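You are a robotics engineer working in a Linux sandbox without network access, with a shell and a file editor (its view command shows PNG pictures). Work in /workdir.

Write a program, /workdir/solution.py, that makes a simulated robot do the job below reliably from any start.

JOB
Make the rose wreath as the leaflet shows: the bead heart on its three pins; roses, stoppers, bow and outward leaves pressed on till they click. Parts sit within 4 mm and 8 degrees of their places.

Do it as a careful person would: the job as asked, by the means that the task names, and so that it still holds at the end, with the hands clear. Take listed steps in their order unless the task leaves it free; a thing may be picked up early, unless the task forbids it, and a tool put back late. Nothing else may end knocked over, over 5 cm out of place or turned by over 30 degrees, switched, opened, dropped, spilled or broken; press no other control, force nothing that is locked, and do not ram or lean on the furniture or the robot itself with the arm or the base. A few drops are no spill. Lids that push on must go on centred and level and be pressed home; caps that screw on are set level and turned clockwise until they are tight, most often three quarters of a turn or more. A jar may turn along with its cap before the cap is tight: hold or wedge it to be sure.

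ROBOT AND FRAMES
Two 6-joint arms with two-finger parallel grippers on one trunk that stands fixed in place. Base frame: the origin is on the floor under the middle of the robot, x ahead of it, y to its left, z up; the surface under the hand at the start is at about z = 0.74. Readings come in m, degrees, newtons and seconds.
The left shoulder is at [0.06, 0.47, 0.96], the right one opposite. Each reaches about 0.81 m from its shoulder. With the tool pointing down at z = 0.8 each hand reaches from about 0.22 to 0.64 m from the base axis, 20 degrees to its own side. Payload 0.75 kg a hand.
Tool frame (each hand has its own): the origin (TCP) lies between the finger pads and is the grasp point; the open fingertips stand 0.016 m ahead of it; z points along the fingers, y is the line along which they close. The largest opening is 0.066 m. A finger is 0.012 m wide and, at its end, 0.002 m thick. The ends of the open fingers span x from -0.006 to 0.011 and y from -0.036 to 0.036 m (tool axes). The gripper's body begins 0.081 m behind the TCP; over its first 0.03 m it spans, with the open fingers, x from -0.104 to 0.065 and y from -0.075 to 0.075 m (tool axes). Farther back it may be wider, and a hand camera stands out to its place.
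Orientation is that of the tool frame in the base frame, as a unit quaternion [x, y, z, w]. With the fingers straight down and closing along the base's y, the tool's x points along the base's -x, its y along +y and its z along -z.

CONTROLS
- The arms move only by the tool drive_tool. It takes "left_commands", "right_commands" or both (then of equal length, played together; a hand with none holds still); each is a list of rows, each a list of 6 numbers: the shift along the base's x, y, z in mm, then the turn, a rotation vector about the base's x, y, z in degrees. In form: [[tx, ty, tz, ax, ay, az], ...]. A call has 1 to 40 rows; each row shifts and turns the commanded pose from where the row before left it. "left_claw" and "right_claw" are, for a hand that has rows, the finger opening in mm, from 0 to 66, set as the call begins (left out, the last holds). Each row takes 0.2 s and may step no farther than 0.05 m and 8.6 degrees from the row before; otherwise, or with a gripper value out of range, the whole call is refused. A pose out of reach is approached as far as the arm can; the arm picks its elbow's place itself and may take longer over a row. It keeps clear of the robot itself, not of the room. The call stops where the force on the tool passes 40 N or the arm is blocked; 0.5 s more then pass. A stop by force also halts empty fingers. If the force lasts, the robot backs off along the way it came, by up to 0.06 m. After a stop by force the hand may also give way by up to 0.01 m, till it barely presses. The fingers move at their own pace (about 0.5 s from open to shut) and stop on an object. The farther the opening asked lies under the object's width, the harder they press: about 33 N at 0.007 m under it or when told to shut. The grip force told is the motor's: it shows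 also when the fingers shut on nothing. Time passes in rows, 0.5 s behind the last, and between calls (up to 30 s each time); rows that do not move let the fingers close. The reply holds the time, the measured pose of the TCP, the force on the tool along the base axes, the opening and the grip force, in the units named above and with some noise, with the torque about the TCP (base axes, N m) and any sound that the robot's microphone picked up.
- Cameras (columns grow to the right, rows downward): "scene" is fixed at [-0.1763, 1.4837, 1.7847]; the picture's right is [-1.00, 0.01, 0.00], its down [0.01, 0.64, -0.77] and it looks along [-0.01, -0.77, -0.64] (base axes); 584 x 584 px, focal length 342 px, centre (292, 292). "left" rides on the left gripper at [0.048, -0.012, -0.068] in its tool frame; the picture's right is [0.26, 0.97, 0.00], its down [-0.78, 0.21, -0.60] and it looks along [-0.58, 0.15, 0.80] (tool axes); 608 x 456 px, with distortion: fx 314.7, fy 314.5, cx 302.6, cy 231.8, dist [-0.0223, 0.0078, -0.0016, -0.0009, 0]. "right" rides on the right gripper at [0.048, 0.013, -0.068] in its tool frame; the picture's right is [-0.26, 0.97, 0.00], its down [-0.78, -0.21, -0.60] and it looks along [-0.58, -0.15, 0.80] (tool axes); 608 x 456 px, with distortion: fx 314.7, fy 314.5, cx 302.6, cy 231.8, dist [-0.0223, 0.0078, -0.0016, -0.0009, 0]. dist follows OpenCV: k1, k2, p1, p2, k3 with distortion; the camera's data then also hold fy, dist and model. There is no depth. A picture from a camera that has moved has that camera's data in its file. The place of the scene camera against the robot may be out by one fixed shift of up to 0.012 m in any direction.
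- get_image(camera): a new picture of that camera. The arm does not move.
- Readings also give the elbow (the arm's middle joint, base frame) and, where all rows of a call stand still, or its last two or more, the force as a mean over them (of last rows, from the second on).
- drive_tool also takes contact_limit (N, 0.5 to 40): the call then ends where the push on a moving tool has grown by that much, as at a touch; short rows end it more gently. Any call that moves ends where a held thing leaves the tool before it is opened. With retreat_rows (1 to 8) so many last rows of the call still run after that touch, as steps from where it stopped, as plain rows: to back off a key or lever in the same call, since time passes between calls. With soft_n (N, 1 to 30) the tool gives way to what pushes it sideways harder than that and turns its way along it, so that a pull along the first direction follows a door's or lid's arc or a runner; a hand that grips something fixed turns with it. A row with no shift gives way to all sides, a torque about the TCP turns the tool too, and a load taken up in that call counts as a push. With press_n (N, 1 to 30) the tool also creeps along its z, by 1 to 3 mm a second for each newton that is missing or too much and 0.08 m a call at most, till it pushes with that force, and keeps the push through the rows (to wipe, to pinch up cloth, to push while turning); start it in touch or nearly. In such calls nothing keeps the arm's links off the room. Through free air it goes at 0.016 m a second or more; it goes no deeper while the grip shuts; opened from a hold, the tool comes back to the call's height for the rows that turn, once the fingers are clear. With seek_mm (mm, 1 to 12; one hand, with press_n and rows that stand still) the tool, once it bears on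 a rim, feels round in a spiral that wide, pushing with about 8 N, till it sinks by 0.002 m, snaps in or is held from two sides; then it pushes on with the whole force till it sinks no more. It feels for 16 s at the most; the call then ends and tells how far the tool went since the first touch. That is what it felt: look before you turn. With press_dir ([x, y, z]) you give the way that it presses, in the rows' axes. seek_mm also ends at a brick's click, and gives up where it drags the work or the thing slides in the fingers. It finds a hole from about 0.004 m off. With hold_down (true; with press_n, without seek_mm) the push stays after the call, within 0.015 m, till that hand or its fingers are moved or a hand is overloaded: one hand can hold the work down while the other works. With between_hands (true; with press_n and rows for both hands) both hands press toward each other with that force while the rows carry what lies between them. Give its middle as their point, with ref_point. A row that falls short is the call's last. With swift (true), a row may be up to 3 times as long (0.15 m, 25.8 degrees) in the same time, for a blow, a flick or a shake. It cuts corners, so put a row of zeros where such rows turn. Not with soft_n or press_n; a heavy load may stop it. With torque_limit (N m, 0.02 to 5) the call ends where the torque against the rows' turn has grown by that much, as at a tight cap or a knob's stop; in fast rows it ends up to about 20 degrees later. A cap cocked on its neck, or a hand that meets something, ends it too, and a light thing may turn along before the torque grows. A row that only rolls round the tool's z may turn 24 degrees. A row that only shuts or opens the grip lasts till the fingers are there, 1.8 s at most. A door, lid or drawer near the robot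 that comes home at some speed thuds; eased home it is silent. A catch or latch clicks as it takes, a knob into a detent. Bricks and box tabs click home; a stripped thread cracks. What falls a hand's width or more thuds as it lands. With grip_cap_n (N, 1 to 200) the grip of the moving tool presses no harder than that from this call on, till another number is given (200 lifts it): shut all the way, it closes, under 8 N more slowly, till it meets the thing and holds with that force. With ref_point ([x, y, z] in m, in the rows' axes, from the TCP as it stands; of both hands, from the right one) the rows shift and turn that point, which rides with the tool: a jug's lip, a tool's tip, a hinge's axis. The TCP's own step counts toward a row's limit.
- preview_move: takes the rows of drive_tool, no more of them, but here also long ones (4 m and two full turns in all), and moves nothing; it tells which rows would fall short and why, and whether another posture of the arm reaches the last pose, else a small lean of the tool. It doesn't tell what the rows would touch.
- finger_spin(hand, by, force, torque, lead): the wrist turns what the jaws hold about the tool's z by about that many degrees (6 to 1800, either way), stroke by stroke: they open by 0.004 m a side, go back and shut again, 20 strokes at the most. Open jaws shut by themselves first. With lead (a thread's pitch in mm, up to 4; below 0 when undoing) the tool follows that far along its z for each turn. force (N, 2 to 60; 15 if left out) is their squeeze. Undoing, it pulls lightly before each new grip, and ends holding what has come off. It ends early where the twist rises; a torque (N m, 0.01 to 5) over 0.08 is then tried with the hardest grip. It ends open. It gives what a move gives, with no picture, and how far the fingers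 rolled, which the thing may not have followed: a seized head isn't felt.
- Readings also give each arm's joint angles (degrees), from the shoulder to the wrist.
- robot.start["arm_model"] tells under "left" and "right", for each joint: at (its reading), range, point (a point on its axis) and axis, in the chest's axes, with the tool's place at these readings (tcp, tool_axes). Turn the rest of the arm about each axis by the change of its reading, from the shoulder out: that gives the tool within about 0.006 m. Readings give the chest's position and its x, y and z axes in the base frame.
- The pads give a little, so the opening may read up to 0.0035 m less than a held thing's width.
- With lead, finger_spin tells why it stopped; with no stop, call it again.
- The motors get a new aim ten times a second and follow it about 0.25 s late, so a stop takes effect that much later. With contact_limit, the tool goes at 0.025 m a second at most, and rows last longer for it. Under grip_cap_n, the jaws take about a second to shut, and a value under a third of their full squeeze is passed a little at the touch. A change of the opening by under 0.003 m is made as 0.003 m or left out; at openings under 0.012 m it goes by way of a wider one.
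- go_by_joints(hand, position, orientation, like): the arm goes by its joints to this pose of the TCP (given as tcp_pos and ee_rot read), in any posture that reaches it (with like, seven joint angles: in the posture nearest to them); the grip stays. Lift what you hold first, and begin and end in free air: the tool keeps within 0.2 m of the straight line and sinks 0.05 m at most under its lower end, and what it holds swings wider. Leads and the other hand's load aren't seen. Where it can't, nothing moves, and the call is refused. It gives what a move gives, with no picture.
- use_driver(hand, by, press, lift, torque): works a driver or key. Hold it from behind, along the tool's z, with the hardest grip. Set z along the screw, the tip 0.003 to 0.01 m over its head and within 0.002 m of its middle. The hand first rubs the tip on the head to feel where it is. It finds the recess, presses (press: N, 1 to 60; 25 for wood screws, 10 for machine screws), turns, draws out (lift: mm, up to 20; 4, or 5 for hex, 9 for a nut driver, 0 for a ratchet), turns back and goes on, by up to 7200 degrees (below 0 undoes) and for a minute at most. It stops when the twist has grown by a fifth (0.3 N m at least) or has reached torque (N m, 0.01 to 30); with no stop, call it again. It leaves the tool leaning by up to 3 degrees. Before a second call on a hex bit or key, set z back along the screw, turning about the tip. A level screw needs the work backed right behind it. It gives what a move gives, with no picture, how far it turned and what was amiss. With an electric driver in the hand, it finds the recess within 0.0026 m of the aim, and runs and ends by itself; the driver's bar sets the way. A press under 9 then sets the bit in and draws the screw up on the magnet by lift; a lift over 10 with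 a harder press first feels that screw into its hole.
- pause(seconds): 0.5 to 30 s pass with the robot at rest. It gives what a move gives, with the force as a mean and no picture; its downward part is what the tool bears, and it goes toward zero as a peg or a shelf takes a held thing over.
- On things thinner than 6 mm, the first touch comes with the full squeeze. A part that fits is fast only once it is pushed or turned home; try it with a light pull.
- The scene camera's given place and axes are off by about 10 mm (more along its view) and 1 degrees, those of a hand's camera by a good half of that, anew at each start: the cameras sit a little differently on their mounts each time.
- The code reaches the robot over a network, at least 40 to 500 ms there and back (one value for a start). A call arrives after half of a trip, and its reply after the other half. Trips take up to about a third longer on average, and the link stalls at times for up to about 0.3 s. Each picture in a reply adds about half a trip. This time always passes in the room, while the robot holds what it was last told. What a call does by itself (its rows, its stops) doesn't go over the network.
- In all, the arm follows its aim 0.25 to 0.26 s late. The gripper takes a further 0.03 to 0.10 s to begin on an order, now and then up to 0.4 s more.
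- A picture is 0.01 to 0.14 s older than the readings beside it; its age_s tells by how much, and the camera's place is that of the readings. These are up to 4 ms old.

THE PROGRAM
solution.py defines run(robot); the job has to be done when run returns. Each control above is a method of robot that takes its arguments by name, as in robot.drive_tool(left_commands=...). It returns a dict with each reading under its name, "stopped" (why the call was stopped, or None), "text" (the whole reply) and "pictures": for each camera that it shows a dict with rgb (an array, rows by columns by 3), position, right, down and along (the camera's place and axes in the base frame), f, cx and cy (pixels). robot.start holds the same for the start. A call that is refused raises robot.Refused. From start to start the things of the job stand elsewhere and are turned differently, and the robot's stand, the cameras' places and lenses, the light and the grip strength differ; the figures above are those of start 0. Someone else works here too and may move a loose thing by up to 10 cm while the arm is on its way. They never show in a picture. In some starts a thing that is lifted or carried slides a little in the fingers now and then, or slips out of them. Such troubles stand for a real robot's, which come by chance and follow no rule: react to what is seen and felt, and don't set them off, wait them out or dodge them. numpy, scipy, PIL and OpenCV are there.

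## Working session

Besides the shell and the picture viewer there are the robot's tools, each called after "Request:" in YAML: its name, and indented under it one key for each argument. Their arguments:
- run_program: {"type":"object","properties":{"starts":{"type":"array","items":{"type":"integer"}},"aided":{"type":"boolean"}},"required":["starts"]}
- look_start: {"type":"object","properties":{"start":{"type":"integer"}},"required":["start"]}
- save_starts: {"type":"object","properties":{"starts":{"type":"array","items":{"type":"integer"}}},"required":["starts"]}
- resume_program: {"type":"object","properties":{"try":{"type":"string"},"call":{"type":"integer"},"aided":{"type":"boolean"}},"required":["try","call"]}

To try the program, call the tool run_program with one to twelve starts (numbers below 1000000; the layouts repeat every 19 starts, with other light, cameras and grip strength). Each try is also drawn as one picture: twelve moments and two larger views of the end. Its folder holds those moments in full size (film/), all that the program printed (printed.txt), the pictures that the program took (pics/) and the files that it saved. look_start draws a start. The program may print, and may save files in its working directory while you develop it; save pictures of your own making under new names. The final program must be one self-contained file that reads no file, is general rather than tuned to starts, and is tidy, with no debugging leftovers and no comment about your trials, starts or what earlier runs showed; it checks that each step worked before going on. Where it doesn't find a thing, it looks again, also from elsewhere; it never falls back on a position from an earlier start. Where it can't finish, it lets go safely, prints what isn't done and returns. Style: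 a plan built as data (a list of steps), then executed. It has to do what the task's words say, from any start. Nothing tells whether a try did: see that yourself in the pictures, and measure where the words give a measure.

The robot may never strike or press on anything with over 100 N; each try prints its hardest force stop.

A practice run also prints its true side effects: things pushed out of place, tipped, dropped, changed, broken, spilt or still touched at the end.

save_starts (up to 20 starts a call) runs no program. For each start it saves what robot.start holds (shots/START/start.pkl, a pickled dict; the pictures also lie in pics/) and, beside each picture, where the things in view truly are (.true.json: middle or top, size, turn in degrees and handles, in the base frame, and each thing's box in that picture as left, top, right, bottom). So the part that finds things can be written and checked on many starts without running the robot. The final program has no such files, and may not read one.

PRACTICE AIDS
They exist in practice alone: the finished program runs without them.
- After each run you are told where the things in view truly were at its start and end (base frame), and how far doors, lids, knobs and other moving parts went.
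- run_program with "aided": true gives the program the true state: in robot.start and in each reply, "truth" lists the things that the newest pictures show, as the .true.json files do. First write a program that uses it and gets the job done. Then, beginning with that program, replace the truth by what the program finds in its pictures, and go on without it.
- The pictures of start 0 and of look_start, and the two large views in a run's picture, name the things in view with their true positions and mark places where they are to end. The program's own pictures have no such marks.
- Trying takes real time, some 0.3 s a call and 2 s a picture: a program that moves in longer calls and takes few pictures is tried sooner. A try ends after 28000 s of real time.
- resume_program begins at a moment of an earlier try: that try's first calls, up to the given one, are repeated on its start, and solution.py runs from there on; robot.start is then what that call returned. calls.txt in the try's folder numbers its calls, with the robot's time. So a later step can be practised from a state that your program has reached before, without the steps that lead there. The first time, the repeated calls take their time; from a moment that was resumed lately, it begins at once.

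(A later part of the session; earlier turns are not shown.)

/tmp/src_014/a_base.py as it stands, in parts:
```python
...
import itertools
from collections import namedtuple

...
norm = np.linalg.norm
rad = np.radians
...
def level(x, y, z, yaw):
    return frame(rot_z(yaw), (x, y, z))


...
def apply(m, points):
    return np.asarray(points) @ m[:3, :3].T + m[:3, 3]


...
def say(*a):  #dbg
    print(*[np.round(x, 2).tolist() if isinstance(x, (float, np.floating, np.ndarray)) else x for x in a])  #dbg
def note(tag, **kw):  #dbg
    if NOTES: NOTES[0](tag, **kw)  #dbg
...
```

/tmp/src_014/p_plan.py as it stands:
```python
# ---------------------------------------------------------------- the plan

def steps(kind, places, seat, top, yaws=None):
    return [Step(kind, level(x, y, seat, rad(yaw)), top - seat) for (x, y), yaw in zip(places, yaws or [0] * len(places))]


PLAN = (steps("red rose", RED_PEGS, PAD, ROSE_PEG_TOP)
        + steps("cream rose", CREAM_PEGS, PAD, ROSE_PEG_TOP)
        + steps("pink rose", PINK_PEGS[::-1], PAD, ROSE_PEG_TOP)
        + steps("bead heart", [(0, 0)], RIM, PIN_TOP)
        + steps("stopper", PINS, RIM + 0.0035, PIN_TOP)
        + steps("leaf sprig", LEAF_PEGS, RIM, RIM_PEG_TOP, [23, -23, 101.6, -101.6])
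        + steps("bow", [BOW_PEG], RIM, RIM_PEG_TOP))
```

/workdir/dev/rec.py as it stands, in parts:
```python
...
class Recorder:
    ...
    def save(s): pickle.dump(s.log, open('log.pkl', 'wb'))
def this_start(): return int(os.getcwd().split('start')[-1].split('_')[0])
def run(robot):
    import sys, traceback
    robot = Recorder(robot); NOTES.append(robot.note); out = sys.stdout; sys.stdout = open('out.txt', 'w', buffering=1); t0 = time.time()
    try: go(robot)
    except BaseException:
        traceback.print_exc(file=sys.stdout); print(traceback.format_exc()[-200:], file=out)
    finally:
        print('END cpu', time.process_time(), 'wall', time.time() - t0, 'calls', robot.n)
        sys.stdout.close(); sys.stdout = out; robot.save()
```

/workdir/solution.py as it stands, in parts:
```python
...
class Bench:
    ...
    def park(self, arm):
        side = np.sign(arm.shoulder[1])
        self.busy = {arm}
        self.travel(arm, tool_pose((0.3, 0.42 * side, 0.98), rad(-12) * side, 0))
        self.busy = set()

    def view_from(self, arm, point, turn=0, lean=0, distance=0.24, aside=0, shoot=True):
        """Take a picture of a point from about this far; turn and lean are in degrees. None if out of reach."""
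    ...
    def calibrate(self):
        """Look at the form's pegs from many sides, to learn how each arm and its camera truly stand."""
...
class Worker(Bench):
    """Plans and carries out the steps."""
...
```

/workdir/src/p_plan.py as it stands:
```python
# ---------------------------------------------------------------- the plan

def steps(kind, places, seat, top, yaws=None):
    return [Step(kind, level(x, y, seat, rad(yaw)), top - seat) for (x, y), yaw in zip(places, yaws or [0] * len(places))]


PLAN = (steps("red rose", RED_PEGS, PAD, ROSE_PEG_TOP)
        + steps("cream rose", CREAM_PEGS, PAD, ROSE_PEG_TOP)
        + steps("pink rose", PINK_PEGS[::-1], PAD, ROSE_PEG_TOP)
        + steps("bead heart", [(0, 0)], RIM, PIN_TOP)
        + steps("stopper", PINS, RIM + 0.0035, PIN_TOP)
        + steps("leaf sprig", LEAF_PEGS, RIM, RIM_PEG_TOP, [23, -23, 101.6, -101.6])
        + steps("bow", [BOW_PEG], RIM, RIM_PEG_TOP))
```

```bash
cd /workdir && sed -n 1,250p src/j_job.py
```

```text
# ---------------------------------------------------------------- handling the parts

Step = namedtuple("Step", "kind slot peg")
Move = namedtuple("Move", "cost arm part tool spot")
RELAY_COST = 5.0
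SPARE_OPENING = 0.006
SLIDING = np.array([0.0002, 0.0002, 0.002, 0.001, 0.001, 0.001])
TIPPING = np.array([0.0005, 0.0002, 0.002, 0.005, 0.1, 0.03])
ON_PEG = np.array([0.001, 0.001, 0.0005, 0.005, 0.005, 0.2])
EYELETS = np.array([(x, y, 0) for x, y in PINS])


class Held:
    """A part in a hand. Grip is the part's pose in the tool's frame."""

    def __init__(self, arm, part, view):
        self.arm, self.part, self.first_view = arm, part, view
        self.grip = self.first_grip = inv(view.tool) @ part.pose

    @property
    def pose(self):
        return self.arm.pose @ self.grip

    @property
    def pieces(self):
        pieces, ratio = self.part.look.pieces, (self.arm.read("grip_width") + 0.0008) / self.part.grasp.width
        return pieces if pieces is BEADS else squashed(pieces, self.grip[1, :3], min(ratio, 1))

    @property
    def there(self):
        return self.arm.read("grip_width") > 0.35 * self.part.grasp.width

    def feel(self):
        if not self.there:
            raise Trouble(f"the {self.part.kind} slipped out of the fingers")

    def measure(self):
        """Find the part's exact place in the fingers as they have just shut on it."""
        view, rose = self.first_view, self.part.look.pieces is ROSE
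        sights, spread = [Sight(view, self.pieces, self.part.look.mix)], np.array([0.002, 0.002, 0.0003, 0.005, 0.005, 0.06])
        result = fit(sights, self.pose, spread)
        if rose and result.quality < 0.72:
            result = max(result, fit_turned(sights, self.pose, spread), key=lambda result: result.quality)
        say("   shut", (result.pose - self.pose)[:3, 3] * 1e3, np.degrees(turn_between(self.pose, result.pose)), result.quality, "w", self.arm.read("grip_width") * 1e3, "g", self.arm.read("grasp_force"), "grip", (inv(view.tool) @ result.pose)[:3, 3] * 1e3)  #dbg
        if result.quality > 0.4:
            self.grip = self.first_grip = inv(view.tool) @ result.pose

    def check(self, view):
        """Take up from a view how far the part has slid or tipped in the fingers."""
        self.feel()
        up = self.first_grip[:3, 2]
        ahead = np.cross((0, 1, 0), up)
        pivot = frame(np.c_[ahead, np.cross(up, ahead), up], apply(self.first_grip, (0, 0, self.part.grasp.height)))
        slid, tipped = (self.refit(view, pivot, spread) for spread in (SLIDING, TIPPING))
        result = tipped if tipped.quality > slid.quality + 0.15 else slid
        say("   held", (inv(pivot) @ result.pose @ inv(self.first_grip) @ pivot)[:3, 3] * 1e3, np.degrees(turn_between(self.first_grip, result.pose)), "q", result.quality, tipped.quality, result.seen, "w", self.arm.read("grip_width") * 1e3)  #dbg
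        if result.quality > 0.3:
            self.grip = result.pose

    def refit(self, view, pivot, spread):
        if self.part.look.pieces is ROSE:
            return follow_texture(self.first_view, self.pieces, self.first_grip, view, spread, pivot)
        sights = [Sight(view, self.pieces, self.part.look.mix)]
        tries = [(fit(sights, view.tool @ self.first_grip @ frame(pos=(0, 0, slide)), spread, (8, 5, 3, 3),
                      view.tool @ pivot), abs(slide)) for slide in (0, -0.005, 0.005, -0.01)]
        best = max(tries, key=lambda pair: pair[0].quality - 30 * pair[1])[0]
        return best._replace(pose=inv(view.tool) @ best.pose)

    def under_deck(self, pose):
        """How far the part would have to come out from this pose to be clear of the robot's deck."""
        return max(DECK_EDGE + 0.005 - apply(pose, np.vstack(self.pieces))[:, 0].min(), 0)

    def cover(self, view):
        return cv2.dilate(view.cover(self.pieces, self.pose), disc(9))


class Search:
    """The odds of where a peg truly is, against where it was seen."""

    OFFSETS = np.stack(np.meshgrid(*[np.arange(-12, 13) * 0.0005] * 2, [0.0], indexing="ij"), -1)[:, :, 0]

    def __init__(self):
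        far = norm(self.OFFSETS, axis=2)
        self.odds = np.exp(-0.5 * (far / 0.001) ** 2) + 0.03 * np.exp(-0.5 * (far / 0.0025) ** 2)

    def aim(self):
        return self.OFFSETS.reshape(-1, 3)[blur(self.odds, 2).argmax()]

    def missed(self, offset):
        self.odds *= 1 - 0.85 * np.exp(-(norm(self.OFFSETS[..., :2] - offset[:2], axis=2) / 0.0014) ** 4)


class Worker(Bench):
    """Plans and carries out the steps."""

    def __init__(self, robot):
        super().__init__(robot)
        self.held, self.aim, self.bad_aims, self.stale = None, None, [], True

    # -- planning

    def effort(self, arm, tools, opening, obstacles):
        """The effort at these tool poses, raised for those that are like one at which this arm has failed."""
        cost = effort(arm, tools, opening, obstacles)
        for bad in [tool for other, tool in self.bad_aims if other is arm]:
            gaps = tools - bad
            cost += 3 * ((norm(gaps[..., :3, 3], axis=-1) < 0.02) & (norm(gaps[..., :3, :3], axis=(-1, -2)) < 0.6))
        return cost

    def efforts(self, arm, kind, poses, opening, obstacles, count):
        """For each pose of a part and each hold: the least effort, and the tool's pose for it."""
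        ways, costs = holds(kind)
        tools = np.array(poses)[:, None, None] @ turns(count if is_round(kind) else 1)[:, None] @ ways
        cost = self.effort(arm, tools, opening, obstacles) + costs / 2
        return cost.min(1), np.take_along_axis(tools, cost.argmin(1)[:, None, :, None, None], 1)[:, 0]

    def choose(self, step):
        """The best next move toward a step: a part straight to its place, or to a spot for a new grasp."""
        kind, grasp = step.kind, GRASPS[step.kind]
        loose = [part for part in self.parts if part.kind == kind and part.slot is None]
        moves, picks = [], {}
        for part in loose:
            obstacles = self.obstacles(part)
            for arm in self.arms:
                pick, tools = self.efforts(arm, kind, [part.pose], grasp.opening, obstacles, 36)
                place = self.efforts(arm, kind, [self.form @ step.slot], grasp.width + SPARE_OPENING, obstacles, 48)[0]
                picks[part, arm] = pick[0], tools[0], place[0]
                best = (pick + place).argmin()
                moves.append(Move((pick + place).min(), arm, part, tools[0, best], None))
        if moves and min(move.cost for move in moves) > RELAY_COST + 1 and kind != "bead heart":
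            moves += self.relays(kind, picks)
        move = min(moves, key=lambda move: move.cost, default=None)
        if move is None or not np.isfinite(move.cost):
            self.doubts += loose
            raise Trouble(f"no {kind} is in sight and in reach")
        return move

    def free_spots(self, kind, obstacles):
        """Poses on the bare mat, clear of all else, at which a part of this kind may be put down."""
        cells = BENCH.points[::8, ::8][cv2.erode(cv2.dilate(self.bare, disc(41)), disc(77))[::8, ::8] > 0]
        cells = cells[np.argsort(np.max([norm(cells - arm.shoulder[:2], axis=1) for arm in self.arms], 0))]
        poses = np.array([level(x, y, TABLE, 0) for x, y in cells])[:, None] @ turns(1 if is_round(kind) else 8)
        rims = np.vstack([circle(radius, 0.006, 12) + (x, y, 0) for x, y, radius, _ in GRASPS[kind].posts])
        middles = np.array([(x, y, 0.006) for x, y, _, _ in GRASPS[kind].posts])
        free = obstacles.clearance(poses, np.vstack([rims, middles])) > 0.012
        free &= deck_clearance(poses, rims) > 0.012
        return poses[free][:100 if is_round(kind) else 240]

    def relays(self, kind, picks):
        grasp, obstacles, moves = GRASPS[kind], self.obstacles(), []
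        spots = self.free_spots(kind, obstacles)
        if not len(spots):
            return moves
        there = {arm: self.efforts(arm, kind, spots, grasp.opening, obstacles, 18)[0] for arm in self.arms}
        onward = np.min([(there[arm] + place).min(1) for (_, arm), (_, _, place) in picks.items()], 0)
        for (part, arm), (pick, tools, _) in picks.items():
            costs = pick + there[arm] + onward[:, None]
            i, best = np.unravel_index(costs.argmin(), costs.shape)
            moves.append(Move(RELAY_COST + 0.7 * costs[i, best], arm, part, tools[best], spots[i]))
        return moves

    def best_pose(self, held, pose, opening):
        """The pose itself, or for a round part that turn of it which suits the hand best."""
        poses = pose @ turns(72 if is_round(held.part.kind) else 1)
        costs = self.effort(held.arm, poses @ inv(held.grip), opening, self.obstacles(held.part))
        if not np.isfinite(costs.min()):
            raise Trouble(f"the {held.part.kind} can't be put there as it is held")
        return poses[costs.argmin()]

    # -- picking up and putting down

    def inspect(self, view, part):
        """Measure a loose part's pose from a near view; it may have been moved a little."""
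        view.hide(self.cover(view, self.placed))
        look = part.look
        sights = [Sight(view, look.pieces, look.mix)]
        near = [] if look.pieces is BEADS else self.candidates([view], part.kind, Area.around(part.pose[:3, 3], 0.06), 0.45)
        for pose in [other.pose for other in near if self.is_new(other, part)][:2] + [part.pose]:
            result = fit_turned(sights, pose) if look.pieces is ROSE else fit(sights, pose)
            say("   inspect", (result.pose - part.pose)[:2, 3] * 1e3, result.quality, result.seen)  #dbg
            if result.quality > 0.6 and result.seen > 15:
                part.pose = result.pose if look.pieces is not STOPPER else frame(pos=result.pose[:3, 3])
                return
        self.doubts.append(part)
        raise Trouble(f"the {part.kind} is no longer where it was")

    def reach_down(self, arm, tool):
        """Bring the open fingers from above exactly to a pose."""
        arm.glide(raised(tool, 0.016), 0.012)
        for trust in (1, 0.6, 0.6, 0.6):
            arm.nudge(tool, PINCH, trust=trust)
            miss = apply(arm.pose, PINCH) - apply(tool, PINCH)
            if norm(miss) < 0.0018:
                break
        say("   at", miss * 1e3, trust)  #dbg
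        return norm(miss) < 0.0045 and miss[2] < 0.0028

    def pick(self, arm, part, tool):
        grasp, planned = part.grasp, part.pose
        self.travel(arm, hover(tool), claw=grasp.opening)
        note("hover", kind=part.kind, pose=part.pose)  #dbg
        self.inspect(arm.look(), part)
        if norm((part.pose - planned)[:2, 3]) > 0.012:
            return None
        tool = shifted(tool, (part.pose - planned)[:3, 3]) if is_round(part.kind) else part.pose @ inv(planned) @ tool
        self.aim = arm, tool
        if not self.reach_down(arm, tool):
            raise Trouble(f"the fingers did not get down to the {part.kind}")
        arm.send([], rest=4, claw=0)
        note("shut", kind=part.kind, pose=part.pose)  #dbg
        view = arm.look()
        if not 0.5 * grasp.width < arm.read("grip_width") < grasp.width + 0.003:
            raise Trouble(f"the fingers did not close on the {part.kind}")
        across = view.tool[:3, 1] * (1, 1, 0)
        part.pose = shifted(part.pose, across * (across @ (apply(view.tool, PINCH) - apply(tool, PINCH))))
        held = self.held = Held(arm, part, view)
        held.measure()
        if held.under_deck(held.pose):
            arm.glide(shifted(arm.pose, (held.under_deck(held.pose) + 0.003, 0, 0.01)), 0.005)
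        return held

    def let_go(self, arm, opening):
        arm.relax()
        arm.send([], rest=3, claw=opening)
        self.held = None
        arm.glide(hover(arm.pose), 0.012)

    def carry(self, held, pose):
        hang = (held.arm.pose - held.pose)[2, 3]
        self.travel(held.arm, pose @ inv(held.grip), hang=max(hang - 0.005, 0.02))
        note("carried", kind=held.part.kind, grip=held.grip)  #dbg
        view = held.arm.look()
        held.check(view)
        view.hide(held.cover(view))
        return view

    def set_down(self, held, spot):
        arm, part = held.arm, held.part
        spot = self.best_pose(held, spot, part.grasp.opening)
        self.carry(held, raised(spot, 0.03))
        arm.glide(raised(spot, 0.012) @ inv(held.grip), 0.01)
        for trust in (1, 0, 0):
            arm.nudge(raised(spot, -0.002) @ inv(held.grip), held.grip[:3, 3], rest=3, trust=trust)
            if (held.pose - spot)[2, 3] < 0.0015:
                break
        say("   set", (held.pose - spot)[:3, 3] * 1e3)  #dbg
        part.pose = level(*held.pose[:2, 3], TABLE, yaw_of(held.pose))
        self.let_go(arm, part.grasp.opening)

    # -- pressing on
```

```bash
cd /workdir && sed -n 250,470p src/j_job.py
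```

```text
    # -- pressing on

    def lookout(self, held, seat, height):
        """Where to hold a part above its seat, so that the camera sees the seat past the part and the fingers."""
        arm, view = held.arm, held.first_view
        covered = view.cover(held.pieces, view.tool @ held.grip) | view.fingers
        room = cv2.distanceTransform(np.pad(1 - covered, 1), cv2.DIST_L2, 3)

        def merit(pose):
            pixel = view.project([raised(seat, 0.01)[:3, 3]], pose @ inv(held.grip) @ arm.mount)
            return min(sample(room, pixel)[0], 50) - 30 * norm((pose - seat)[:2, 3]) / height - 1e4 * held.under_deck(pose)

        shifts = itertools.product(np.linspace(-0.6, 0.6, 9), np.linspace(-0.6, 0.6, 9), [1])
        return max((arm.eased(shifted(seat, np.multiply(shift, height)) @ inv(held.grip)) @ held.grip for shift in shifts), key=merit)

    def press_on(self, held, step):
        arm, part, search = held.arm, held.part, Search()
        opening = part.grasp.width + SPARE_OPENING
        for _ in range(3):
            slot = inv(self.form) @ self.best_pose(held, self.form @ step.slot, opening)
            self.aim = arm, self.form @ slot @ inv(held.grip)
            views = [self.carry(held, self.lookout(held, self.form @ slot, step.peg + height)) for height in (0.1, 0.038)]
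            if not self.locate_form(views, slot, part):
                raise Trouble("the form is no longer where it was")
            if self.thread(held, self.form @ slot, step.peg, search):
                self.press(held, self.form @ slot)
            arm.relax()
            if "snap" in arm.sounds:
                part.slot = slot
                if is_round(part.kind):
                    self.draw_home(held)
                tool = arm.pose
                self.let_go(arm, opening)
                if not is_round(part.kind):
                    self.straighten(arm, part, tool)
                return True
        raise Trouble(f"the {part.kind} did not go on its peg")

    def draw_home(self, held):
        """Pressing makes the form creep. Draw it toward its home by the part that has just clicked on."""
        arm, start = held.arm, held.pose
        back = (self.form_home @ held.part.slot - start)[:3, 3] * (1, 1, 0)
        if norm(back) > 0.004:
            goal = shifted(arm.pose, back * (min(norm(back), 0.012) + 0.004) / norm(back))
            if arm.margin(goal) > 0.15:
                arm.glide(goal, 0.004, rest=3)
                self.form = shifted(self.form, (held.pose - start)[:3, 3] * (1, 1, 0))
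                say("   drawn", back * 1e3, (held.pose - start)[:3, 3] * 1e3)  #dbg

    def straighten(self, arm, part, tool):
        """Check which way a part points on its peg, and turn it right. Tool is the pose at which it was let go."""
        opening = part.grasp.width + SPARE_OPENING
        for _ in range(4):
            arm.send([], claw=0.066)
            note("left", kind=part.kind, slot=part.slot)  #dbg
            view = arm.look()
            self.locate_form([view], part.slot)
            seat = self.place_of(part)
            result = fit([Sight(view, part.look.pieces, part.look.mix, self.cover(view, self.others(part)))], seat, ON_PEG)
            turn = yaw_of(inv(result.pose) @ seat)
            say("   points", np.degrees(turn), (result.pose - seat)[:3, 3] * 1e3, "q", result.quality, result.seen)  #dbg
            if abs(turn) < rad(3) or result.quality < 0.45:
                return
            arm.send([], claw=opening)
            if self.reach_down(arm, tool):
                arm.send([], rest=5, claw=0)
                arm.glide(result.pose @ level(0, 0, 0, turn) @ inv(result.pose) @ arm.pose, rest=3)
                tool = arm.pose
            self.let_go(arm, opening)

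    def thread(self, held, seat, peg, search):
        """Dab a part on the peg till its socket takes it. Peg is the height of the peg's top over the seat."""
        arm, mouth = held.arm, held.grip[:3, 3]
        tool = seat @ inv(held.grip)
        arm.sounds = ""
        arm.glide(raised(tool, peg + 0.016), 0.008)
        for dab in range(6):
            aim = shifted(tool, search.aim())
            arm.nudge(raised(aim, peg + 0.006), mouth, trust=0 if dab else 1)
            show("near", held, seat)  #dbg
            if norm((apply(arm.pose, mouth) - apply(aim, mouth))[:2]) > 0.003:
                arm.nudge(raised(aim, peg + 0.005), mouth)
                show("near", held, seat)  #dbg
            arm.nudge(raised(aim, peg - 0.008), mouth, rest=3, trust=0.5)
            show("in", held, seat)  #dbg
            if (held.pose - seat)[2, 3] > peg - 0.005:
                arm.send([arm.sent + arm.load(mouth, 2.5)], rest=3)
                show("more", held, seat)  #dbg
            held.feel()
            miss = (held.pose - seat)[:3, 3]
            if miss[2] < peg - 0.005:
                return True
            search.missed(miss)
        return False

    def press(self, held, seat):
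        """Push a threaded part down, harder and harder, till it clicks."""
        arm, mouth = held.arm, held.grip[:3, 3]
        drops = np.linspace(0, (held.pose - seat)[2, 3], 5)[1:]
        arm.follow([arm.steer(raised(arm.pose, -drop), mouth) for drop in drops], trust=0)
        show("down", held, seat)  #dbg
        base = arm.sent
        for force in range(4, 36, 4):
            if "snap" in arm.sounds or arm.send(np.linspace(arm.sent, base + arm.load(mouth, force), 3)[1:], rest=3):
                break
            show(f"press {force}", held, seat)  #dbg

    # -- the bead heart

    def watch(self, held, helper):
        """Measure both the heart and the form in a picture of the other hand. Returns how far off the eyelets are."""
        held.arm.settle()
        note("watch", grip=held.grip, tool=held.arm.pose, form=self.form)  #dbg
        view = helper.look()
        view.hide(cv2.dilate(view.cover(hand_shape(held.arm.side, held.arm.read("grip_width")), held.arm.pose), disc(9)))
        sights, pivot = [Sight(view, BEADS, (0, 0.5, 0.5))], held.pose @ inv(held.first_grip) @ frame(pos=PINCH)
        spread = np.array([0.003, 0.003, 0.003, 0.04, 0.04, 0.03])
        result = fit(sights, held.pose, spread, pivot=pivot)
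        if result.quality < 0.5:
            result = max((fit(sights, pivot @ twist((0, 0, 0, *rad(turn))) @ inv(pivot) @ held.pose, spread, pivot=pivot)
                          for turn in itertools.product((0, 8, -8), (0, 10, -10), (0, 4, -4))), key=lambda result: result.quality)
        grip = inv(held.arm.pose) @ result.pose
        say("   watch", (grip - held.first_grip)[:3, 3] * 1e3, np.degrees(turn_between(held.first_grip, grip)), "q", result.quality, result.seen)  #dbg
        if result.quality < 0.35:
            raise Trouble("the bead heart is not where the hand should hold it")
        held.grip = grip
        view.hide(held.cover(view))
        self.locate_form([view], np.eye(4), held.part)
        say("     seen", self.eyelet_misses(held) * 1e3)  #dbg
        return self.eyelet_misses(held)

    def eyelet_misses(self, held):
        return apply(held.pose, EYELETS) - apply(raised(self.form, RIM), EYELETS)

    def lay_heart(self, held, step):
        arm, part = held.arm, held.part
        helper, = set(self.arms) - {arm}

        def lower(height, trust):
            goal = raised(self.form @ step.slot, height) @ inv(held.grip)
            arm.nudge(goal, apply(held.grip, EYELETS.mean(0)), rest=3, trust=trust)
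            say("     lower", height * 1e3, self.eyelet_misses(held) * 1e3, arm.reply.get(arm.side + "_mean force"))  #dbg
            held.feel()

        self.travel(arm, raised(self.form @ step.slot, 0.07) @ inv(held.grip), hang=0.05, rest=3)
        held.feel()
        self.aim, self.busy = (arm, self.form @ step.slot @ inv(held.grip)), set()
        self.view_from(helper, apply(self.form, (0.01, 0.03, 0.03)), lean=8, distance=0.29, shoot=False)
        self.busy.add(arm)
        self.watch(held, helper)
        for _ in range(8):
            arm.glide(raised(self.form @ step.slot, 0.045) @ inv(held.grip), 0.008)
            lower(step.peg + 0.012, 1)
            self.watch(held, helper)
            for _ in range(4):
                lower(step.peg + 0.006, 0.6)
                if norm(self.eyelet_misses(held)[:, :2], axis=1).max() < 0.002:
                    break
            lower(step.peg - 0.009, 0.5)
            misses = self.watch(held, helper)
            if norm(misses[:, :2], axis=1).max() < 0.004 and misses[:, 2].max() < step.peg - 0.003:
                lower(0.002, 0)
                lying = held.pose
                self.let_go(arm, part.grasp.width + SPARE_OPENING)
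                held.grip = inv(arm.pose) @ lying
                misses = self.watch(held, helper)
                part.pose = held.pose
                if norm(misses[:, :2], axis=1).max() < 0.004 and misses[:, 2].max() < 0.006:
                    part.slot = step.slot
                return part.slot is not None
            arm.relax()
        raise Trouble("the bead heart did not go on its pins")

    # -- a whole step

    def attempt(self, step):
        """Make one move toward a step. Returns whether the step is done."""
        self.aim = None
        move = self.choose(step)
        say(step.kind, step.slot[:2, 3] * 1e3, move.arm.side, "from", move.part.pose[:2, 3] * 1e3, "cost", move.cost, "lean", np.degrees(np.arccos(-move.tool[2, 2])), "via", None if move.spot is None else move.spot[:2, 3] * 1e3, "call", self.robot.n)  #dbg
        held = self.pick(move.arm, move.part, move.tool)
        if held is None:
            return False
        if move.spot is not None:
            self.set_down(held, move.spot)
            return False
        return self.lay_heart(held, step) if step.kind == "bead heart" else self.press_on(held, step)

    def free_hands(self):
        """Put back what is held, open the fingers and lift them."""
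        held = self.held
        if held and held.there:
            arm, tool = held.arm, held.first_view.tool
            with contextlib.suppress(Trouble):
                self.travel(arm, raised(tool, 0.03), hang=0.05)
                arm.glide(raised(tool, 0.002), 0.008, rest=3)
        for arm in self.busy | ({held.arm} if held else set()):
            self.let_go(arm, arm.read("grip_width") + 0.008)

    def do(self, step):
        """Bring one part to its place, whatever goes wrong on the way. Returns whether that worked."""
        for _ in range(10):
            try:
                if self.stale:
                    self.survey()
                    self.stale = False
                if self.attempt(step):
                    return True
            except Trouble as trouble:
                print(f"{step.kind}: {trouble}")
                say("TROUBLE", str(trouble), "call", self.robot.n, [(a.reply["stopped"], a.sounds, a.read("grip_width"), a.pose[:3, 3].round(3).tolist()) for a in self.busy])  #dbg
                if self.aim and (not self.held or self.held.there):
                    self.bad_aims.append(self.aim)
                self.free_hands()
                self.stale = True
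        return False


def show(tag, held, seat):  #dbg
    arm = held.arm; say("    ", tag, (held.pose - seat)[:3, 3] * 1e3, "rot", np.degrees(turn_between(seat, held.pose)).round(1), "F", np.round(arm.reply.get(arm.side + "_mean force") or 0, 1), arm.sounds)  #dbg
```

```bash
cd /workdir && cat >> src/p_plan.py <<'EOF'
def run(robot):
    worker, left = Worker(robot), list(PLAN)
    WORKERS.append(worker)  #dbg
    try:
        worker.calibrate()
        while left and worker.do(left[0]):
            left.pop(0)
    except Trouble as trouble:
        print(trouble)
    for arm in list(worker.busy):
        with contextlib.suppress(Trouble):
            worker.park(arm)
    if left:
        print("Not done:", ", ".join(f"{count} x {kind}" for kind, count in Counter(step.kind for step in left).items()))
    else:
        print("The wreath is finished.")
WORKERS = []  #dbg
EOF
sed -i 's/^from collections import namedtuple/from collections import Counter, namedtuple/' src/a_base.py
sed -i 's/^def run(robot):/real_run = run\ndef run(robot):/' dev/rec.py
cat > dev/e8.py <<'EOF'
def force(S):
    pass
def go(robot):
    S=this_start()
    if S in FORCED: FORCED[S]()
    do0=Worker.do
    def do(w,step):
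        ok=do0(w,step)
        if not ok: say('FAILED',step.kind)
        robot.save(); return ok
    Worker.do=do
    real_run(robot); w=WORKERS[-1]
    for arm in w.arms:
        for turn,lean in((0,0),(0,25)):
            note('final',form=w.form,slots=[(p.kind,p.slot) for p in w.parts]);w.view_from(arm,apply(w.form,(0.01,0,0.03)),turn,lean,0.3)
    for a in list(w.busy): w.park(a)
def yaw_error():
    errs={}
    for i,st in enumerate(PLAN):
        if st.kind in('leaf sprig','bow'):
            PLAN[i]=st._replace(slot=st.slot@level(0,0,0,rad(7 if i%2 else -7))); errs[tuple(st.slot[:2,3].round(3))]=st.slot
    s0=Worker.straighten
    def straighten(w,arm,part,tool):
        part.slot=min(errs.values(),key=lambda m:norm(m[:2,3]-part.slot[:2,3])); s0(w,arm,part,tool)
    Worker.straighten=straighten
FORCED={8:yaw_error,19:yaw_error}
EOF
python3 dev/build.py dev/rec.py dev/e8.py && python3 -m pyflakes solution.py 2>/dev/null | head; python3 -c "import solution" && echo ok; cat dev/simplan.py | head -30; cat dev/brief.py
```

```text
ok
from lg import *
import time
for run in sys.argv[1:]:
    if os.path.exists(f'/tmp/w{run}.pkl'): b=pickle.load(open(f'/tmp/w{run}.pkl','rb'));b.parts=[Part(p.kind,p.pose) for p in b.parts];b.bad_aims=[]
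    else:
        V,arms,form=views_of(run,("survey",));V=V[:8];b=Worker(Fake(load(run)[0][0][2]));b.form=form
        for kind,count in STOCK.items():
            for part in b.ranked(V,kind):
                if sum(o.kind==kind for o in b.parts)<count and b.is_new(part): b.parts.append(part)
        b.map_clutter(V);pickle.dump(b,open(f'/tmp/w{run}.pkl','wb'))
    for n,step in enumerate(PLAN):
        for k in range(3):
            try: m=b.choose(step)
            except Trouble as t: print(t,end=' | ');break
            if n>=11 or m.spot is not None: print(f"{step.kind[:4]}{(step.slot[:2,3]*1e3).round()}{m.arm.side[0]} c{m.cost:.1f} l{np.degrees(np.arccos(-m.tool[2,2])):.0f}",'' if m.spot is None else f"via{(m.spot[:2,3]*1e3).round()}",end=' | ')
            if n==11: print(apply(inv(m.part.pose)@m.tool,PINCH)*1e3,np.degrees(yaw_of(m.tool@np.diag([-1,1,-1,1]))))
            if m.spot is None: m.part.slot=step.slot;break
            m.part.pose=m.spot
    print('\n')
import re,sys,glob,numpy as np
num=lambda l:[float(x) for x in re.findall(r'-?\d+\.\d+',l)]
full='-f' in sys.argv
for run in [a for a in sys.argv[1:] if a[0]!='-']:
  for f in sorted(glob.glob(f'/workdir/runs/{run}*/out.txt')):
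    T=open(f).read();print('==',f.split('/')[-2],T.strip().split('\n')[-1][:60]);ok=0;dabs=[]
    for b in re.split(r'\n(?=(?:red rose|cream rose|pink rose|stopper|leaf sprig|bow|bead heart) \[)',T)[1:]:
        L=b.split('\n');h=L[0];H=[num(l) for l in L if l.startswith('   held')];n=b.count('     in ');W=b.count('   watch')
        tr=[l[8:150] for l in L if l.startswith(('TROUBLE','FAILED','Traceback'))]
        big=[x for x in H if np.linalg.norm(x[:3])>4.5 or x[6]<0.25]
        if n: dabs.append(n)
        if full or tr or n>5 or big or W:
            m=re.match(r'(\w+).* (\[.*?\]) (left|right) from (\[.*?\]) cost ([\d.]+) lean ([\d.]+) via (.*) call (\d+)',h)
            print(f'{m[8]} {m[1]}{m[2]} {m[3][0]} {np.round(eval(m[4]))} c{m[5]} l{m[6]}{" via" if m[7]!="None" else ""} dabs{n}',f'watch{W}' if W else '',' '.join(f'{np.linalg.norm(x[:3]):.1f}/{np.linalg.norm(x[3:6]):.0f}q{x[6]:.1f}' for x in (H[:4] if big else [])),*tr)
    print('   dabs',dabs)
```

Request:
run_program:
  starts: [2,8,11,16,19,12,13,14]

```text
start 2: the program ran to its end; ended at 1891 s after 1073 calls; force stops 0; side effects: none; picture: runs/017_start2/film.png
truly, at the start (base frame, m): pegged heart form middle [0.356, 0.07, 0.762], turned -90.0 degrees; leaf sprig middle [0.256, 0.297, 0.75], turned -84.0 degrees; leaf sprig middle [0.255, 0.177, 0.75], turned -132.0 degrees; leaf sprig middle [0.524, 0.342, 0.75], turned 121.0 degrees; leaf sprig middle [0.56, 0.517, 0.75], turned -77.0 degrees; eyelet bead heart middle [0.34, 0.427, 0.747], turned -87.0 degrees; cream silk rose middle [0.503, -0.315, 0.76], turned 10.0 degrees; cream silk rose middle [0.358, -0.179, 0.76], turned -157.0 degrees; cream silk rose middle [0.425, -0.326, 0.76], turned -3.0 degrees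; pink silk rose middle [0.246, -0.208, 0.76], turned -179.0 degrees; pink silk rose middle [0.558, -0.123, 0.76], turned -20.0 degrees; red silk rose middle [0.235, -0.363, 0.76], turned -21.0 degrees; red silk rose middle [0.436, -0.185, 0.76], turned -108.0 degrees; pink silk rose middle [0.523, -0.236, 0.76], turned 54.0 degrees; pink silk rose middle [0.61, -0.314, 0.76], turned -6.0 degrees; pink silk rose middle [0.317, -0.348, 0.76], turned -44.0 degrees
truly, at the end (base frame, m): pegged heart form middle [0.441, -0.127, 0.762], turned -100.0 degrees; leaf sprig middle [0.494, 0.035, 0.774], turned 3.0 degrees; leaf sprig middle [0.441, -0.299, 0.774], turned 160.0 degrees; leaf sprig middle [0.606, -0.047, 0.774], turned -77.0 degrees; leaf sprig middle [0.571, -0.255, 0.774], turned -122.0 degrees; eyelet bead heart middle [0.445, -0.128, 0.771], turned -100.0 degrees; cream silk rose middle [0.507, -0.175, 0.784], turned 75.0 degrees; cream silk rose middle [0.519, -0.104, 0.784], turned -34.0 degrees; cream silk rose middle [0.372, -0.115, 0.784], turned -120.0 degrees; pink silk rose middle [0.472, -0.051, 0.784], turned 110.0 degrees; pink silk rose middle [0.445, -0.209, 0.784], turned -18.0 degrees; red silk rose middle [0.457, -0.157, 0.784], turned -151.0 degrees; red silk rose middle [0.466, -0.104, 0.784], turned -65.0 degrees; pink silk rose middle [0.409, -0.15, 0.784], turned -44.0 degrees; pink silk rose middle [0.418, -0.095, 0.784], turned 14.0 degrees; pink silk rose middle [0.525, -0.049, 0.784], turned 139.0 degrees

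start 8: the program ran to its end; ended at 997 s after 521 calls; force stops 0; side effects: none; picture: runs/017_start8/film.png
truly, at the start (base frame, m): pegged heart form middle [0.392, 0.07, 0.762], turned -90.0 degrees; leaf sprig middle [0.248, 0.315, 0.75], turned -99.0 degrees; leaf sprig middle [0.284, 0.184, 0.75], turned -96.0 degrees; leaf sprig middle [0.53, 0.524, 0.75], turned 87.0 degrees; leaf sprig middle [0.541, 0.395, 0.75], turned 154.0 degrees; eyelet bead heart middle [0.359, 0.421, 0.747], turned -91.0 degrees; cream silk rose middle [0.359, -0.233, 0.76], turned 15.0 degrees; cream silk rose middle [0.489, -0.276, 0.76], turned -3.0 degrees; cream silk rose middle [0.349, -0.165, 0.76], turned -85.0 degrees; pink silk rose middle [0.596, -0.058, 0.76], turned -75.0 degrees; pink silk rose middle [0.285, -0.348, 0.76], turned -128.0 degrees; red silk rose middle [0.487, -0.183, 0.76], turned 65.0 degrees; red silk rose middle [0.596, -0.365, 0.76], turned -97.0 degrees; pink silk rose middle [0.555, -0.282, 0.76], turned -80.0 degrees; pink silk rose middle [0.603, -0.146, 0.76], turned -164.0 degrees; pink silk rose middle [0.357, -0.335, 0.76], turned 172.0 degrees
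truly, at the end (base frame, m): pegged heart form middle [0.392, 0.07, 0.762], turned -90.0 degrees; leaf sprig middle [0.53, 0.524, 0.75], turned 87.0 degrees; leaf sprig middle [0.541, 0.395, 0.75], turned 154.0 degrees; eyelet bead heart middle [0.359, 0.421, 0.747], turned -91.0 degrees; cream silk rose middle [0.407, -0.278, 0.76], turned 78.0 degrees; cream silk rose middle [0.464, 0.107, 0.784], turned -120.0 degrees; cream silk rose middle [0.465, 0.035, 0.784], turned 26.0 degrees; pink silk rose middle [0.596, -0.058, 0.76], turned -75.0 degrees; pink silk rose middle [0.285, -0.348, 0.76], turned -128.0 degrees; red silk rose middle [0.413, 0.043, 0.784], turned 81.0 degrees; red silk rose middle [0.412, 0.097, 0.784], turned -49.0 degrees; pink silk rose middle [0.555, -0.282, 0.76], turned -80.0 degrees; pink silk rose middle [0.603, -0.146, 0.76], turned -164.0 degrees; pink silk rose middle [0.357, -0.335, 0.76], turned 172.0 degrees; pink silk rose middle [0.433, -0.367, 0.76], turned -131.0 degrees; red stopper middle [0.534, 0.282, 0.75], turned 10.0 degrees

start 11: the program ran to its end; ended at 1199 s after 742 calls; force stops 0; side effects: none; picture: runs/017_start11/film.png
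truly, at the start (base frame, m): pegged heart form middle [0.392, 0.07, 0.762], turned -90.0 degrees; leaf sprig middle [0.247, 0.297, 0.75], turned -79.0 degrees; leaf sprig middle [0.257, 0.196, 0.75], turned -81.0 degrees; leaf sprig middle [0.645, 0.536, 0.75], turned 41.0 degrees; leaf sprig middle [0.61, 0.313, 0.75], turned -59.0 degrees; eyelet bead heart middle [0.353, 0.426, 0.747], turned -87.0 degrees; cream silk rose middle [0.347, -0.262, 0.76], turned -67.0 degrees; cream silk rose middle [0.255, -0.156, 0.76], turned -53.0 degrees; cream silk rose middle [0.617, -0.257, 0.76], turned -25.0 degrees; pink silk rose middle [0.536, -0.154, 0.76], turned -159.0 degrees; red silk rose middle [0.267, -0.309, 0.76], turned -124.0 degrees; red silk rose middle [0.536, -0.247, 0.76], turned 87.0 degrees; pink silk rose middle [0.358, -0.169, 0.76], turned -118.0 degrees; pink silk rose middle [0.436, -0.24, 0.76], turned -15.0 degrees; pink silk rose middle [0.258, -0.389, 0.76], turned -107.0 degrees; pink silk rose middle [0.445, -0.349, 0.76], turned 25.0 degrees
truly, at the end (base frame, m): pegged heart form middle [0.386, 0.074, 0.762], turned -91.0 degrees; leaf sprig middle [0.413, 0.243, 0.774], turned 11.0 degrees; leaf sprig middle [0.536, 0.179, 0.774], turned -68.0 degrees; leaf sprig middle [0.412, -0.096, 0.774], turned 168.0 degrees; leaf sprig middle [0.535, -0.032, 0.774], turned -114.0 degrees; eyelet bead heart middle [0.389, 0.075, 0.771], turned -91.0 degrees; cream silk rose middle [0.316, 0.075, 0.784], turned 175.0 degrees; cream silk rose middle [0.459, 0.109, 0.784], turned 29.0 degrees; cream silk rose middle [0.458, 0.037, 0.784], turned -31.0 degrees; pink silk rose middle [0.405, 0.154, 0.784], turned 55.0 degrees; pink silk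 rose middle [0.454, -0.018, 0.784], turned -170.0 degrees; red silk rose middle [0.406, 0.047, 0.784], turned 120.0 degrees; red silk rose middle [0.407, 0.101, 0.784], turned 119.0 degrees; pink silk rose middle [0.357, 0.046, 0.784], turned 49.0 degrees; pink silk rose middle [0.403, -0.006, 0.784], turned -125.0 degrees; pink silk rose middle [0.456, 0.164, 0.784], turned 140.0 degrees

start 16: the program ran to its end; ended at 1515 s after 807 calls; force stops 0; side effects: none; picture: runs/017_start16/film.png
truly, at the start (base frame, m): pegged heart form middle [0.342, 0.02, 0.762], turned -90.0 degrees; leaf sprig middle [0.303, 0.352, 0.75], turned -108.0 degrees; leaf sprig middle [0.499, 0.449, 0.75], turned -95.0 degrees; leaf sprig middle [0.5, 0.3, 0.75], turned -81.0 degrees; eyelet bead heart middle [0.307, 0.376, 0.747], turned -88.0 degrees; cream silk rose middle [0.308, -0.293, 0.76], turned -77.0 degrees; cream silk rose middle [0.31, -0.215, 0.76], turned -31.0 degrees; cream silk rose middle [0.44, -0.384, 0.76], turned 86.0 degrees; pink silk rose middle [0.425, -0.198, 0.76], turned -15.0 degrees; red silk rose middle [0.225, -0.37, 0.76], turned -10.0 degrees; red silk rose middle [0.341, -0.43, 0.76], turned -154.0 degrees; pink silk rose middle [0.588, -0.248, 0.76], turned -48.0 degrees; pink silk rose middle [0.556, -0.363, 0.76], turned 135.0 degrees; pink silk rose middle [0.397, -0.272, 0.76], turned -52.0 degrees; pink silk rose middle [0.501, -0.248, 0.76], turned -18.0 degrees; red stopper middle [0.566, 0.288, 0.75], turned 159.0 degrees
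truly, at the end (base frame, m): pegged heart form middle [0.37, 0.021, 0.762], turned -89.0 degrees; leaf sprig middle [0.393, 0.19, 0.774], turned 11.0 degrees; leaf sprig middle [0.4, -0.148, 0.774], turned 167.0 degrees; leaf sprig middle [0.522, -0.081, 0.774], turned -113.0 degrees; leaf sprig middle [0.517, 0.13, 0.774], turned -67.0 degrees; eyelet bead heart middle [0.373, 0.022, 0.771], turned -89.0 degrees; cream silk rose middle [0.3, 0.02, 0.784], turned 82.0 degrees; cream silk rose middle [0.443, -0.014, 0.784], turned -44.0 degrees; cream silk rose middle [0.442, 0.058, 0.784], turned -105.0 degrees; pink silk rose middle [0.44, -0.069, 0.784], turned 175.0 degrees; pink silk rose middle [0.387, 0.101, 0.784], turned 159.0 degrees; red silk rose middle [0.391, -0.006, 0.784], turned -144.0 degrees; red silk rose middle [0.391, 0.048, 0.784], turned 41.0 degrees; pink silk rose middle [0.389, -0.059, 0.784], turned -157.0 degrees; pink silk rose middle [0.342, -0.008, 0.784], turned -7.0 degrees; pink silk rose middle [0.438, 0.113, 0.784], turned 161.0 degrees

start 19: the program ran to its end; ended at 1433 s after 927 calls; force stops 0; side effects: none; picture: runs/017_start19/film.png
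truly, at the start (base frame, m): pegged heart form middle [0.392, 0.17, 0.762], turned -90.0 degrees; leaf sprig middle [0.28, 0.443, 0.75], turned -76.0 degrees; leaf sprig middle [0.264, 0.244, 0.75], turned -80.0 degrees; leaf sprig middle [0.569, 0.576, 0.75], turned -151.0 degrees; leaf sprig middle [0.594, 0.311, 0.75], turned 27.0 degrees; eyelet bead heart middle [0.373, 0.52, 0.747], turned -88.0 degrees; cream silk rose middle [0.378, -0.063, 0.76], turned -17.0 degrees; cream silk rose middle [0.555, -0.237, 0.76], turned -19.0 degrees; pink silk rose middle [0.261, -0.135, 0.76], turned 51.0 degrees; pink silk rose middle [0.445, -0.245, 0.76], turned 2.0 degrees; red silk rose middle [0.238, -0.227, 0.76], turned 146.0 degrees; red silk rose middle [0.378, -0.136, 0.76], turned 170.0 degrees; pink silk rose middle [0.606, -0.157, 0.76], turned -16.0 degrees; pink silk rose middle [0.576, -0.078, 0.76], turned -92.0 degrees; pink silk rose middle [0.347, -0.216, 0.76], turned -53.0 degrees; pink silk rose middle [0.453, -0.091, 0.76], turned -167.0 degrees
truly, at the end (base frame, m): pegged heart form middle [0.387, 0.182, 0.762], turned -87.0 degrees; leaf sprig middle [0.54, 0.082, 0.774], turned -119.0 degrees; leaf sprig middle [0.401, 0.351, 0.774], turned 21.0 degrees; leaf sprig middle [0.529, 0.297, 0.774], turned -58.0 degrees; leaf sprig middle [0.42, 0.014, 0.774], turned 164.0 degrees; eyelet bead heart middle [0.388, 0.182, 0.771], turned -87.0 degrees; cream silk rose middle [0.461, 0.149, 0.784], turned 8.0 degrees; cream silk rose middle [0.457, 0.221, 0.784], turned -147.0 degrees; cream silk rose middle [0.316, 0.178, 0.784], turned 28.0 degrees; pink silk rose middle [0.36, 0.152, 0.784], turned -53.0 degrees; pink silk rose middle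 [0.4, 0.262, 0.784], turned 168.0 degrees; red silk rose middle [0.408, 0.156, 0.784], turned 18.0 degrees; red silk rose middle [0.406, 0.209, 0.784], turned 47.0 degrees; pink silk rose middle [0.408, 0.102, 0.784], turned 13.0 degrees; pink silk rose middle [0.451, 0.276, 0.784], turned 53.0 degrees; pink silk rose middle [0.459, 0.094, 0.784], turned -18.0 degrees

start 12: the program ran to its end; ended at 1151 s after 715 calls; force stops 0; side effects: none; picture: runs/017_start12/film.png
truly, at the start (base frame, m): pegged heart form middle [0.392, 0.07, 0.762], turned -90.0 degrees; leaf sprig middle [0.247, 0.3, 0.75], turned -92.0 degrees; leaf sprig middle [0.302, 0.191, 0.75], turned -79.0 degrees; leaf sprig middle [0.571, 0.543, 0.75], turned -134.0 degrees; leaf sprig middle [0.559, 0.333, 0.75], turned -82.0 degrees; eyelet bead heart middle [0.351, 0.428, 0.747], turned -95.0 degrees; cream silk rose middle [0.401, -0.254, 0.76], turned -145.0 degrees; cream silk rose middle [0.239, -0.368, 0.76], turned 55.0 degrees; cream silk rose middle [0.613, -0.294, 0.76], turned -57.0 degrees; pink silk rose middle [0.32, -0.235, 0.76], turned 59.0 degrees; pink silk rose middle [0.431, -0.174, 0.76], turned 97.0 degrees; red silk rose middle [0.24, -0.241, 0.76], turned -81.0 degrees; red silk rose middle [0.59, -0.125, 0.76], turned 20.0 degrees; pink silk rose middle [0.282, -0.152, 0.76], turned 122.0 degrees; pink silk rose middle [0.502, -0.268, 0.76], turned 72.0 degrees; pink silk rose middle [0.445, -0.354, 0.76], turned 161.0 degrees
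truly, at the end (base frame, m): pegged heart form middle [0.392, 0.071, 0.762], turned -89.0 degrees; leaf sprig middle [0.423, -0.098, 0.774], turned 171.0 degrees; leaf sprig middle [0.414, 0.241, 0.774], turned 12.0 degrees; leaf sprig middle [0.539, 0.181, 0.774], turned -67.0 degrees; leaf sprig middle [0.544, -0.031, 0.774], turned -114.0 degrees; eyelet bead heart middle [0.394, 0.072, 0.771], turned -89.0 degrees; cream silk rose middle [0.464, 0.109, 0.784], turned -39.0 degrees; cream silk rose middle [0.322, 0.07, 0.784], turned -75.0 degrees; cream silk rose middle [0.465, 0.037, 0.784], turned -49.0 degrees; pink silk rose middle [0.411, -0.008, 0.784], turned 81.0 degrees; pink silk rose middle [0.364, 0.043, 0.784], turned 82.0 degrees; red silk rose middle [0.413, 0.045, 0.784], turned 126.0 degrees; red silk rose middle [0.412, 0.099, 0.784], turned 43.0 degrees; pink silk rose middle [0.408, 0.152, 0.784], turned 155.0 degrees; pink silk rose middle [0.462, -0.018, 0.784], turned -33.0 degrees; pink silk rose middle [0.459, 0.164, 0.784], turned -80.0 degrees

start 13: the program ran to its end; ended at 3468 s after 1914 calls; force stops 1, the hardest at 40 N; side effects: rw bow on the floor; picture: runs/017_start13/film.png
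truly, at the start (base frame, m): pegged heart form middle [0.392, 0.07, 0.762], turned -90.0 degrees; leaf sprig middle [0.244, 0.347, 0.75], turned -91.0 degrees; leaf sprig middle [0.311, 0.195, 0.75], turned -67.0 degrees; leaf sprig middle [0.566, 0.501, 0.75], turned -46.0 degrees; leaf sprig middle [0.564, 0.368, 0.75], turned -58.0 degrees; eyelet bead heart middle [0.372, 0.432, 0.747], turned -89.0 degrees; cream silk rose middle [0.342, -0.293, 0.76], turned -55.0 degrees; cream silk rose middle [0.256, -0.155, 0.76], turned -52.0 degrees; cream silk rose middle [0.586, -0.281, 0.76], turned -38.0 degrees; pink silk rose middle [0.247, -0.33, 0.76], turned 77.0 degrees; pink silk rose middle [0.466, -0.313, 0.76], turned -14.0 degrees; red silk rose middle [0.243, -0.241, 0.76], turned -170.0 degrees; red silk rose middle [0.574, -0.193, 0.76], turned -142.0 degrees; pink silk rose middle [0.44, -0.154, 0.76], turned 86.0 degrees; pink silk rose middle [0.49, -0.229, 0.76], turned 5.0 degrees; pink silk rose middle [0.541, -0.375, 0.76], turned -142.0 degrees
truly, at the end (base frame, m): pegged heart form middle [0.336, -0.364, 0.762], turned -99.0 degrees; leaf sprig middle [0.311, 0.021, 0.75], turned 0.0 degrees; leaf sprig middle [0.5, -0.281, 0.774], turned -76.0 degrees; leaf sprig middle [0.387, -0.201, 0.774], turned 2.0 degrees; leaf sprig middle [0.468, -0.49, 0.774], turned -122.0 degrees; eyelet bead heart middle [0.338, -0.363, 0.771], turned -99.0 degrees; cream silk rose middle [0.267, -0.353, 0.784], turned -179.0 degrees; cream silk rose middle [0.414, -0.339, 0.784], turned 21.0 degrees; cream silk rose middle [0.402, -0.41, 0.784], turned -48.0 degrees; pink silk rose middle [0.418, -0.284, 0.784], turned -180.0 degrees; pink silk rose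 middle [0.39, -0.464, 0.784], turned 86.0 degrees; red silk rose middle [0.352, -0.393, 0.784], turned 47.0 degrees; red silk rose middle [0.361, -0.34, 0.784], turned -124.0 degrees; pink silk rose middle [0.313, -0.332, 0.784], turned 81.0 degrees; pink silk rose middle [0.304, -0.387, 0.784], turned -33.0 degrees; pink silk rose middle [0.341, -0.445, 0.784], turned -104.0 degrees

start 14: the program ran to its end; ended at 1284 s after 752 calls; force stops 0; side effects: none; picture: runs/017_start14/film.png
truly, at the start (base frame, m): pegged heart form middle [0.392, 0.07, 0.762], turned -90.0 degrees; leaf sprig middle [0.292, 0.295, 0.75], turned -80.0 degrees; leaf sprig middle [0.264, 0.139, 0.75], turned -94.0 degrees; leaf sprig middle [0.58, 0.514, 0.75], turned 7.0 degrees; leaf sprig middle [0.562, 0.417, 0.75], turned -132.0 degrees; eyelet bead heart middle [0.352, 0.434, 0.747], turned -90.0 degrees; cream silk rose middle [0.362, -0.23, 0.76], turned -85.0 degrees; cream silk rose middle [0.289, -0.153, 0.76], turned 123.0 degrees; cream silk rose middle [0.502, -0.291, 0.76], turned 39.0 degrees; pink silk rose middle [0.264, -0.232, 0.76], turned 66.0 degrees; pink silk rose middle [0.427, -0.151, 0.76], turned -32.0 degrees; red silk rose middle [0.271, -0.351, 0.76], turned -165.0 degrees; red silk rose middle [0.361, -0.305, 0.76], turned 53.0 degrees; pink silk rose middle [0.609, -0.299, 0.76], turned 84.0 degrees; pink silk rose middle [0.521, -0.197, 0.76], turned -166.0 degrees; pink silk rose middle [0.603, -0.209, 0.76], turned 106.0 degrees
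truly, at the end (base frame, m): pegged heart form middle [0.395, 0.071, 0.762], turned -89.0 degrees; leaf sprig middle [0.418, 0.24, 0.774], turned 13.0 degrees; leaf sprig middle [0.425, -0.099, 0.774], turned 168.0 degrees; leaf sprig middle [0.543, 0.179, 0.774], turned -66.0 degrees; leaf sprig middle [0.546, -0.031, 0.774], turned -110.0 degrees; eyelet bead heart middle [0.397, 0.071, 0.771], turned -90.0 degrees; cream silk rose middle [0.325, 0.07, 0.784], turned -60.0 degrees; cream silk rose middle [0.467, 0.107, 0.784], turned 54.0 degrees; cream silk rose middle [0.468, 0.035, 0.784], turned -109.0 degrees; pink silk rose middle [0.463, 0.162, 0.784], turned -119.0 degrees; pink silk rose middle [0.412, 0.151, 0.784], turned 111.0 degrees; red silk rose middle [0.416, 0.044, 0.784], turned 81.0 degrees; red silk rose middle [0.415, 0.098, 0.784], turned -59.0 degrees; pink silk rose middle [0.465, -0.02, 0.784], turned -174.0 degrees; pink silk rose middle [0.414, -0.009, 0.784], turned -144.0 degrees; pink silk rose middle [0.366, 0.098, 0.784], turned 126.0 degrees
```

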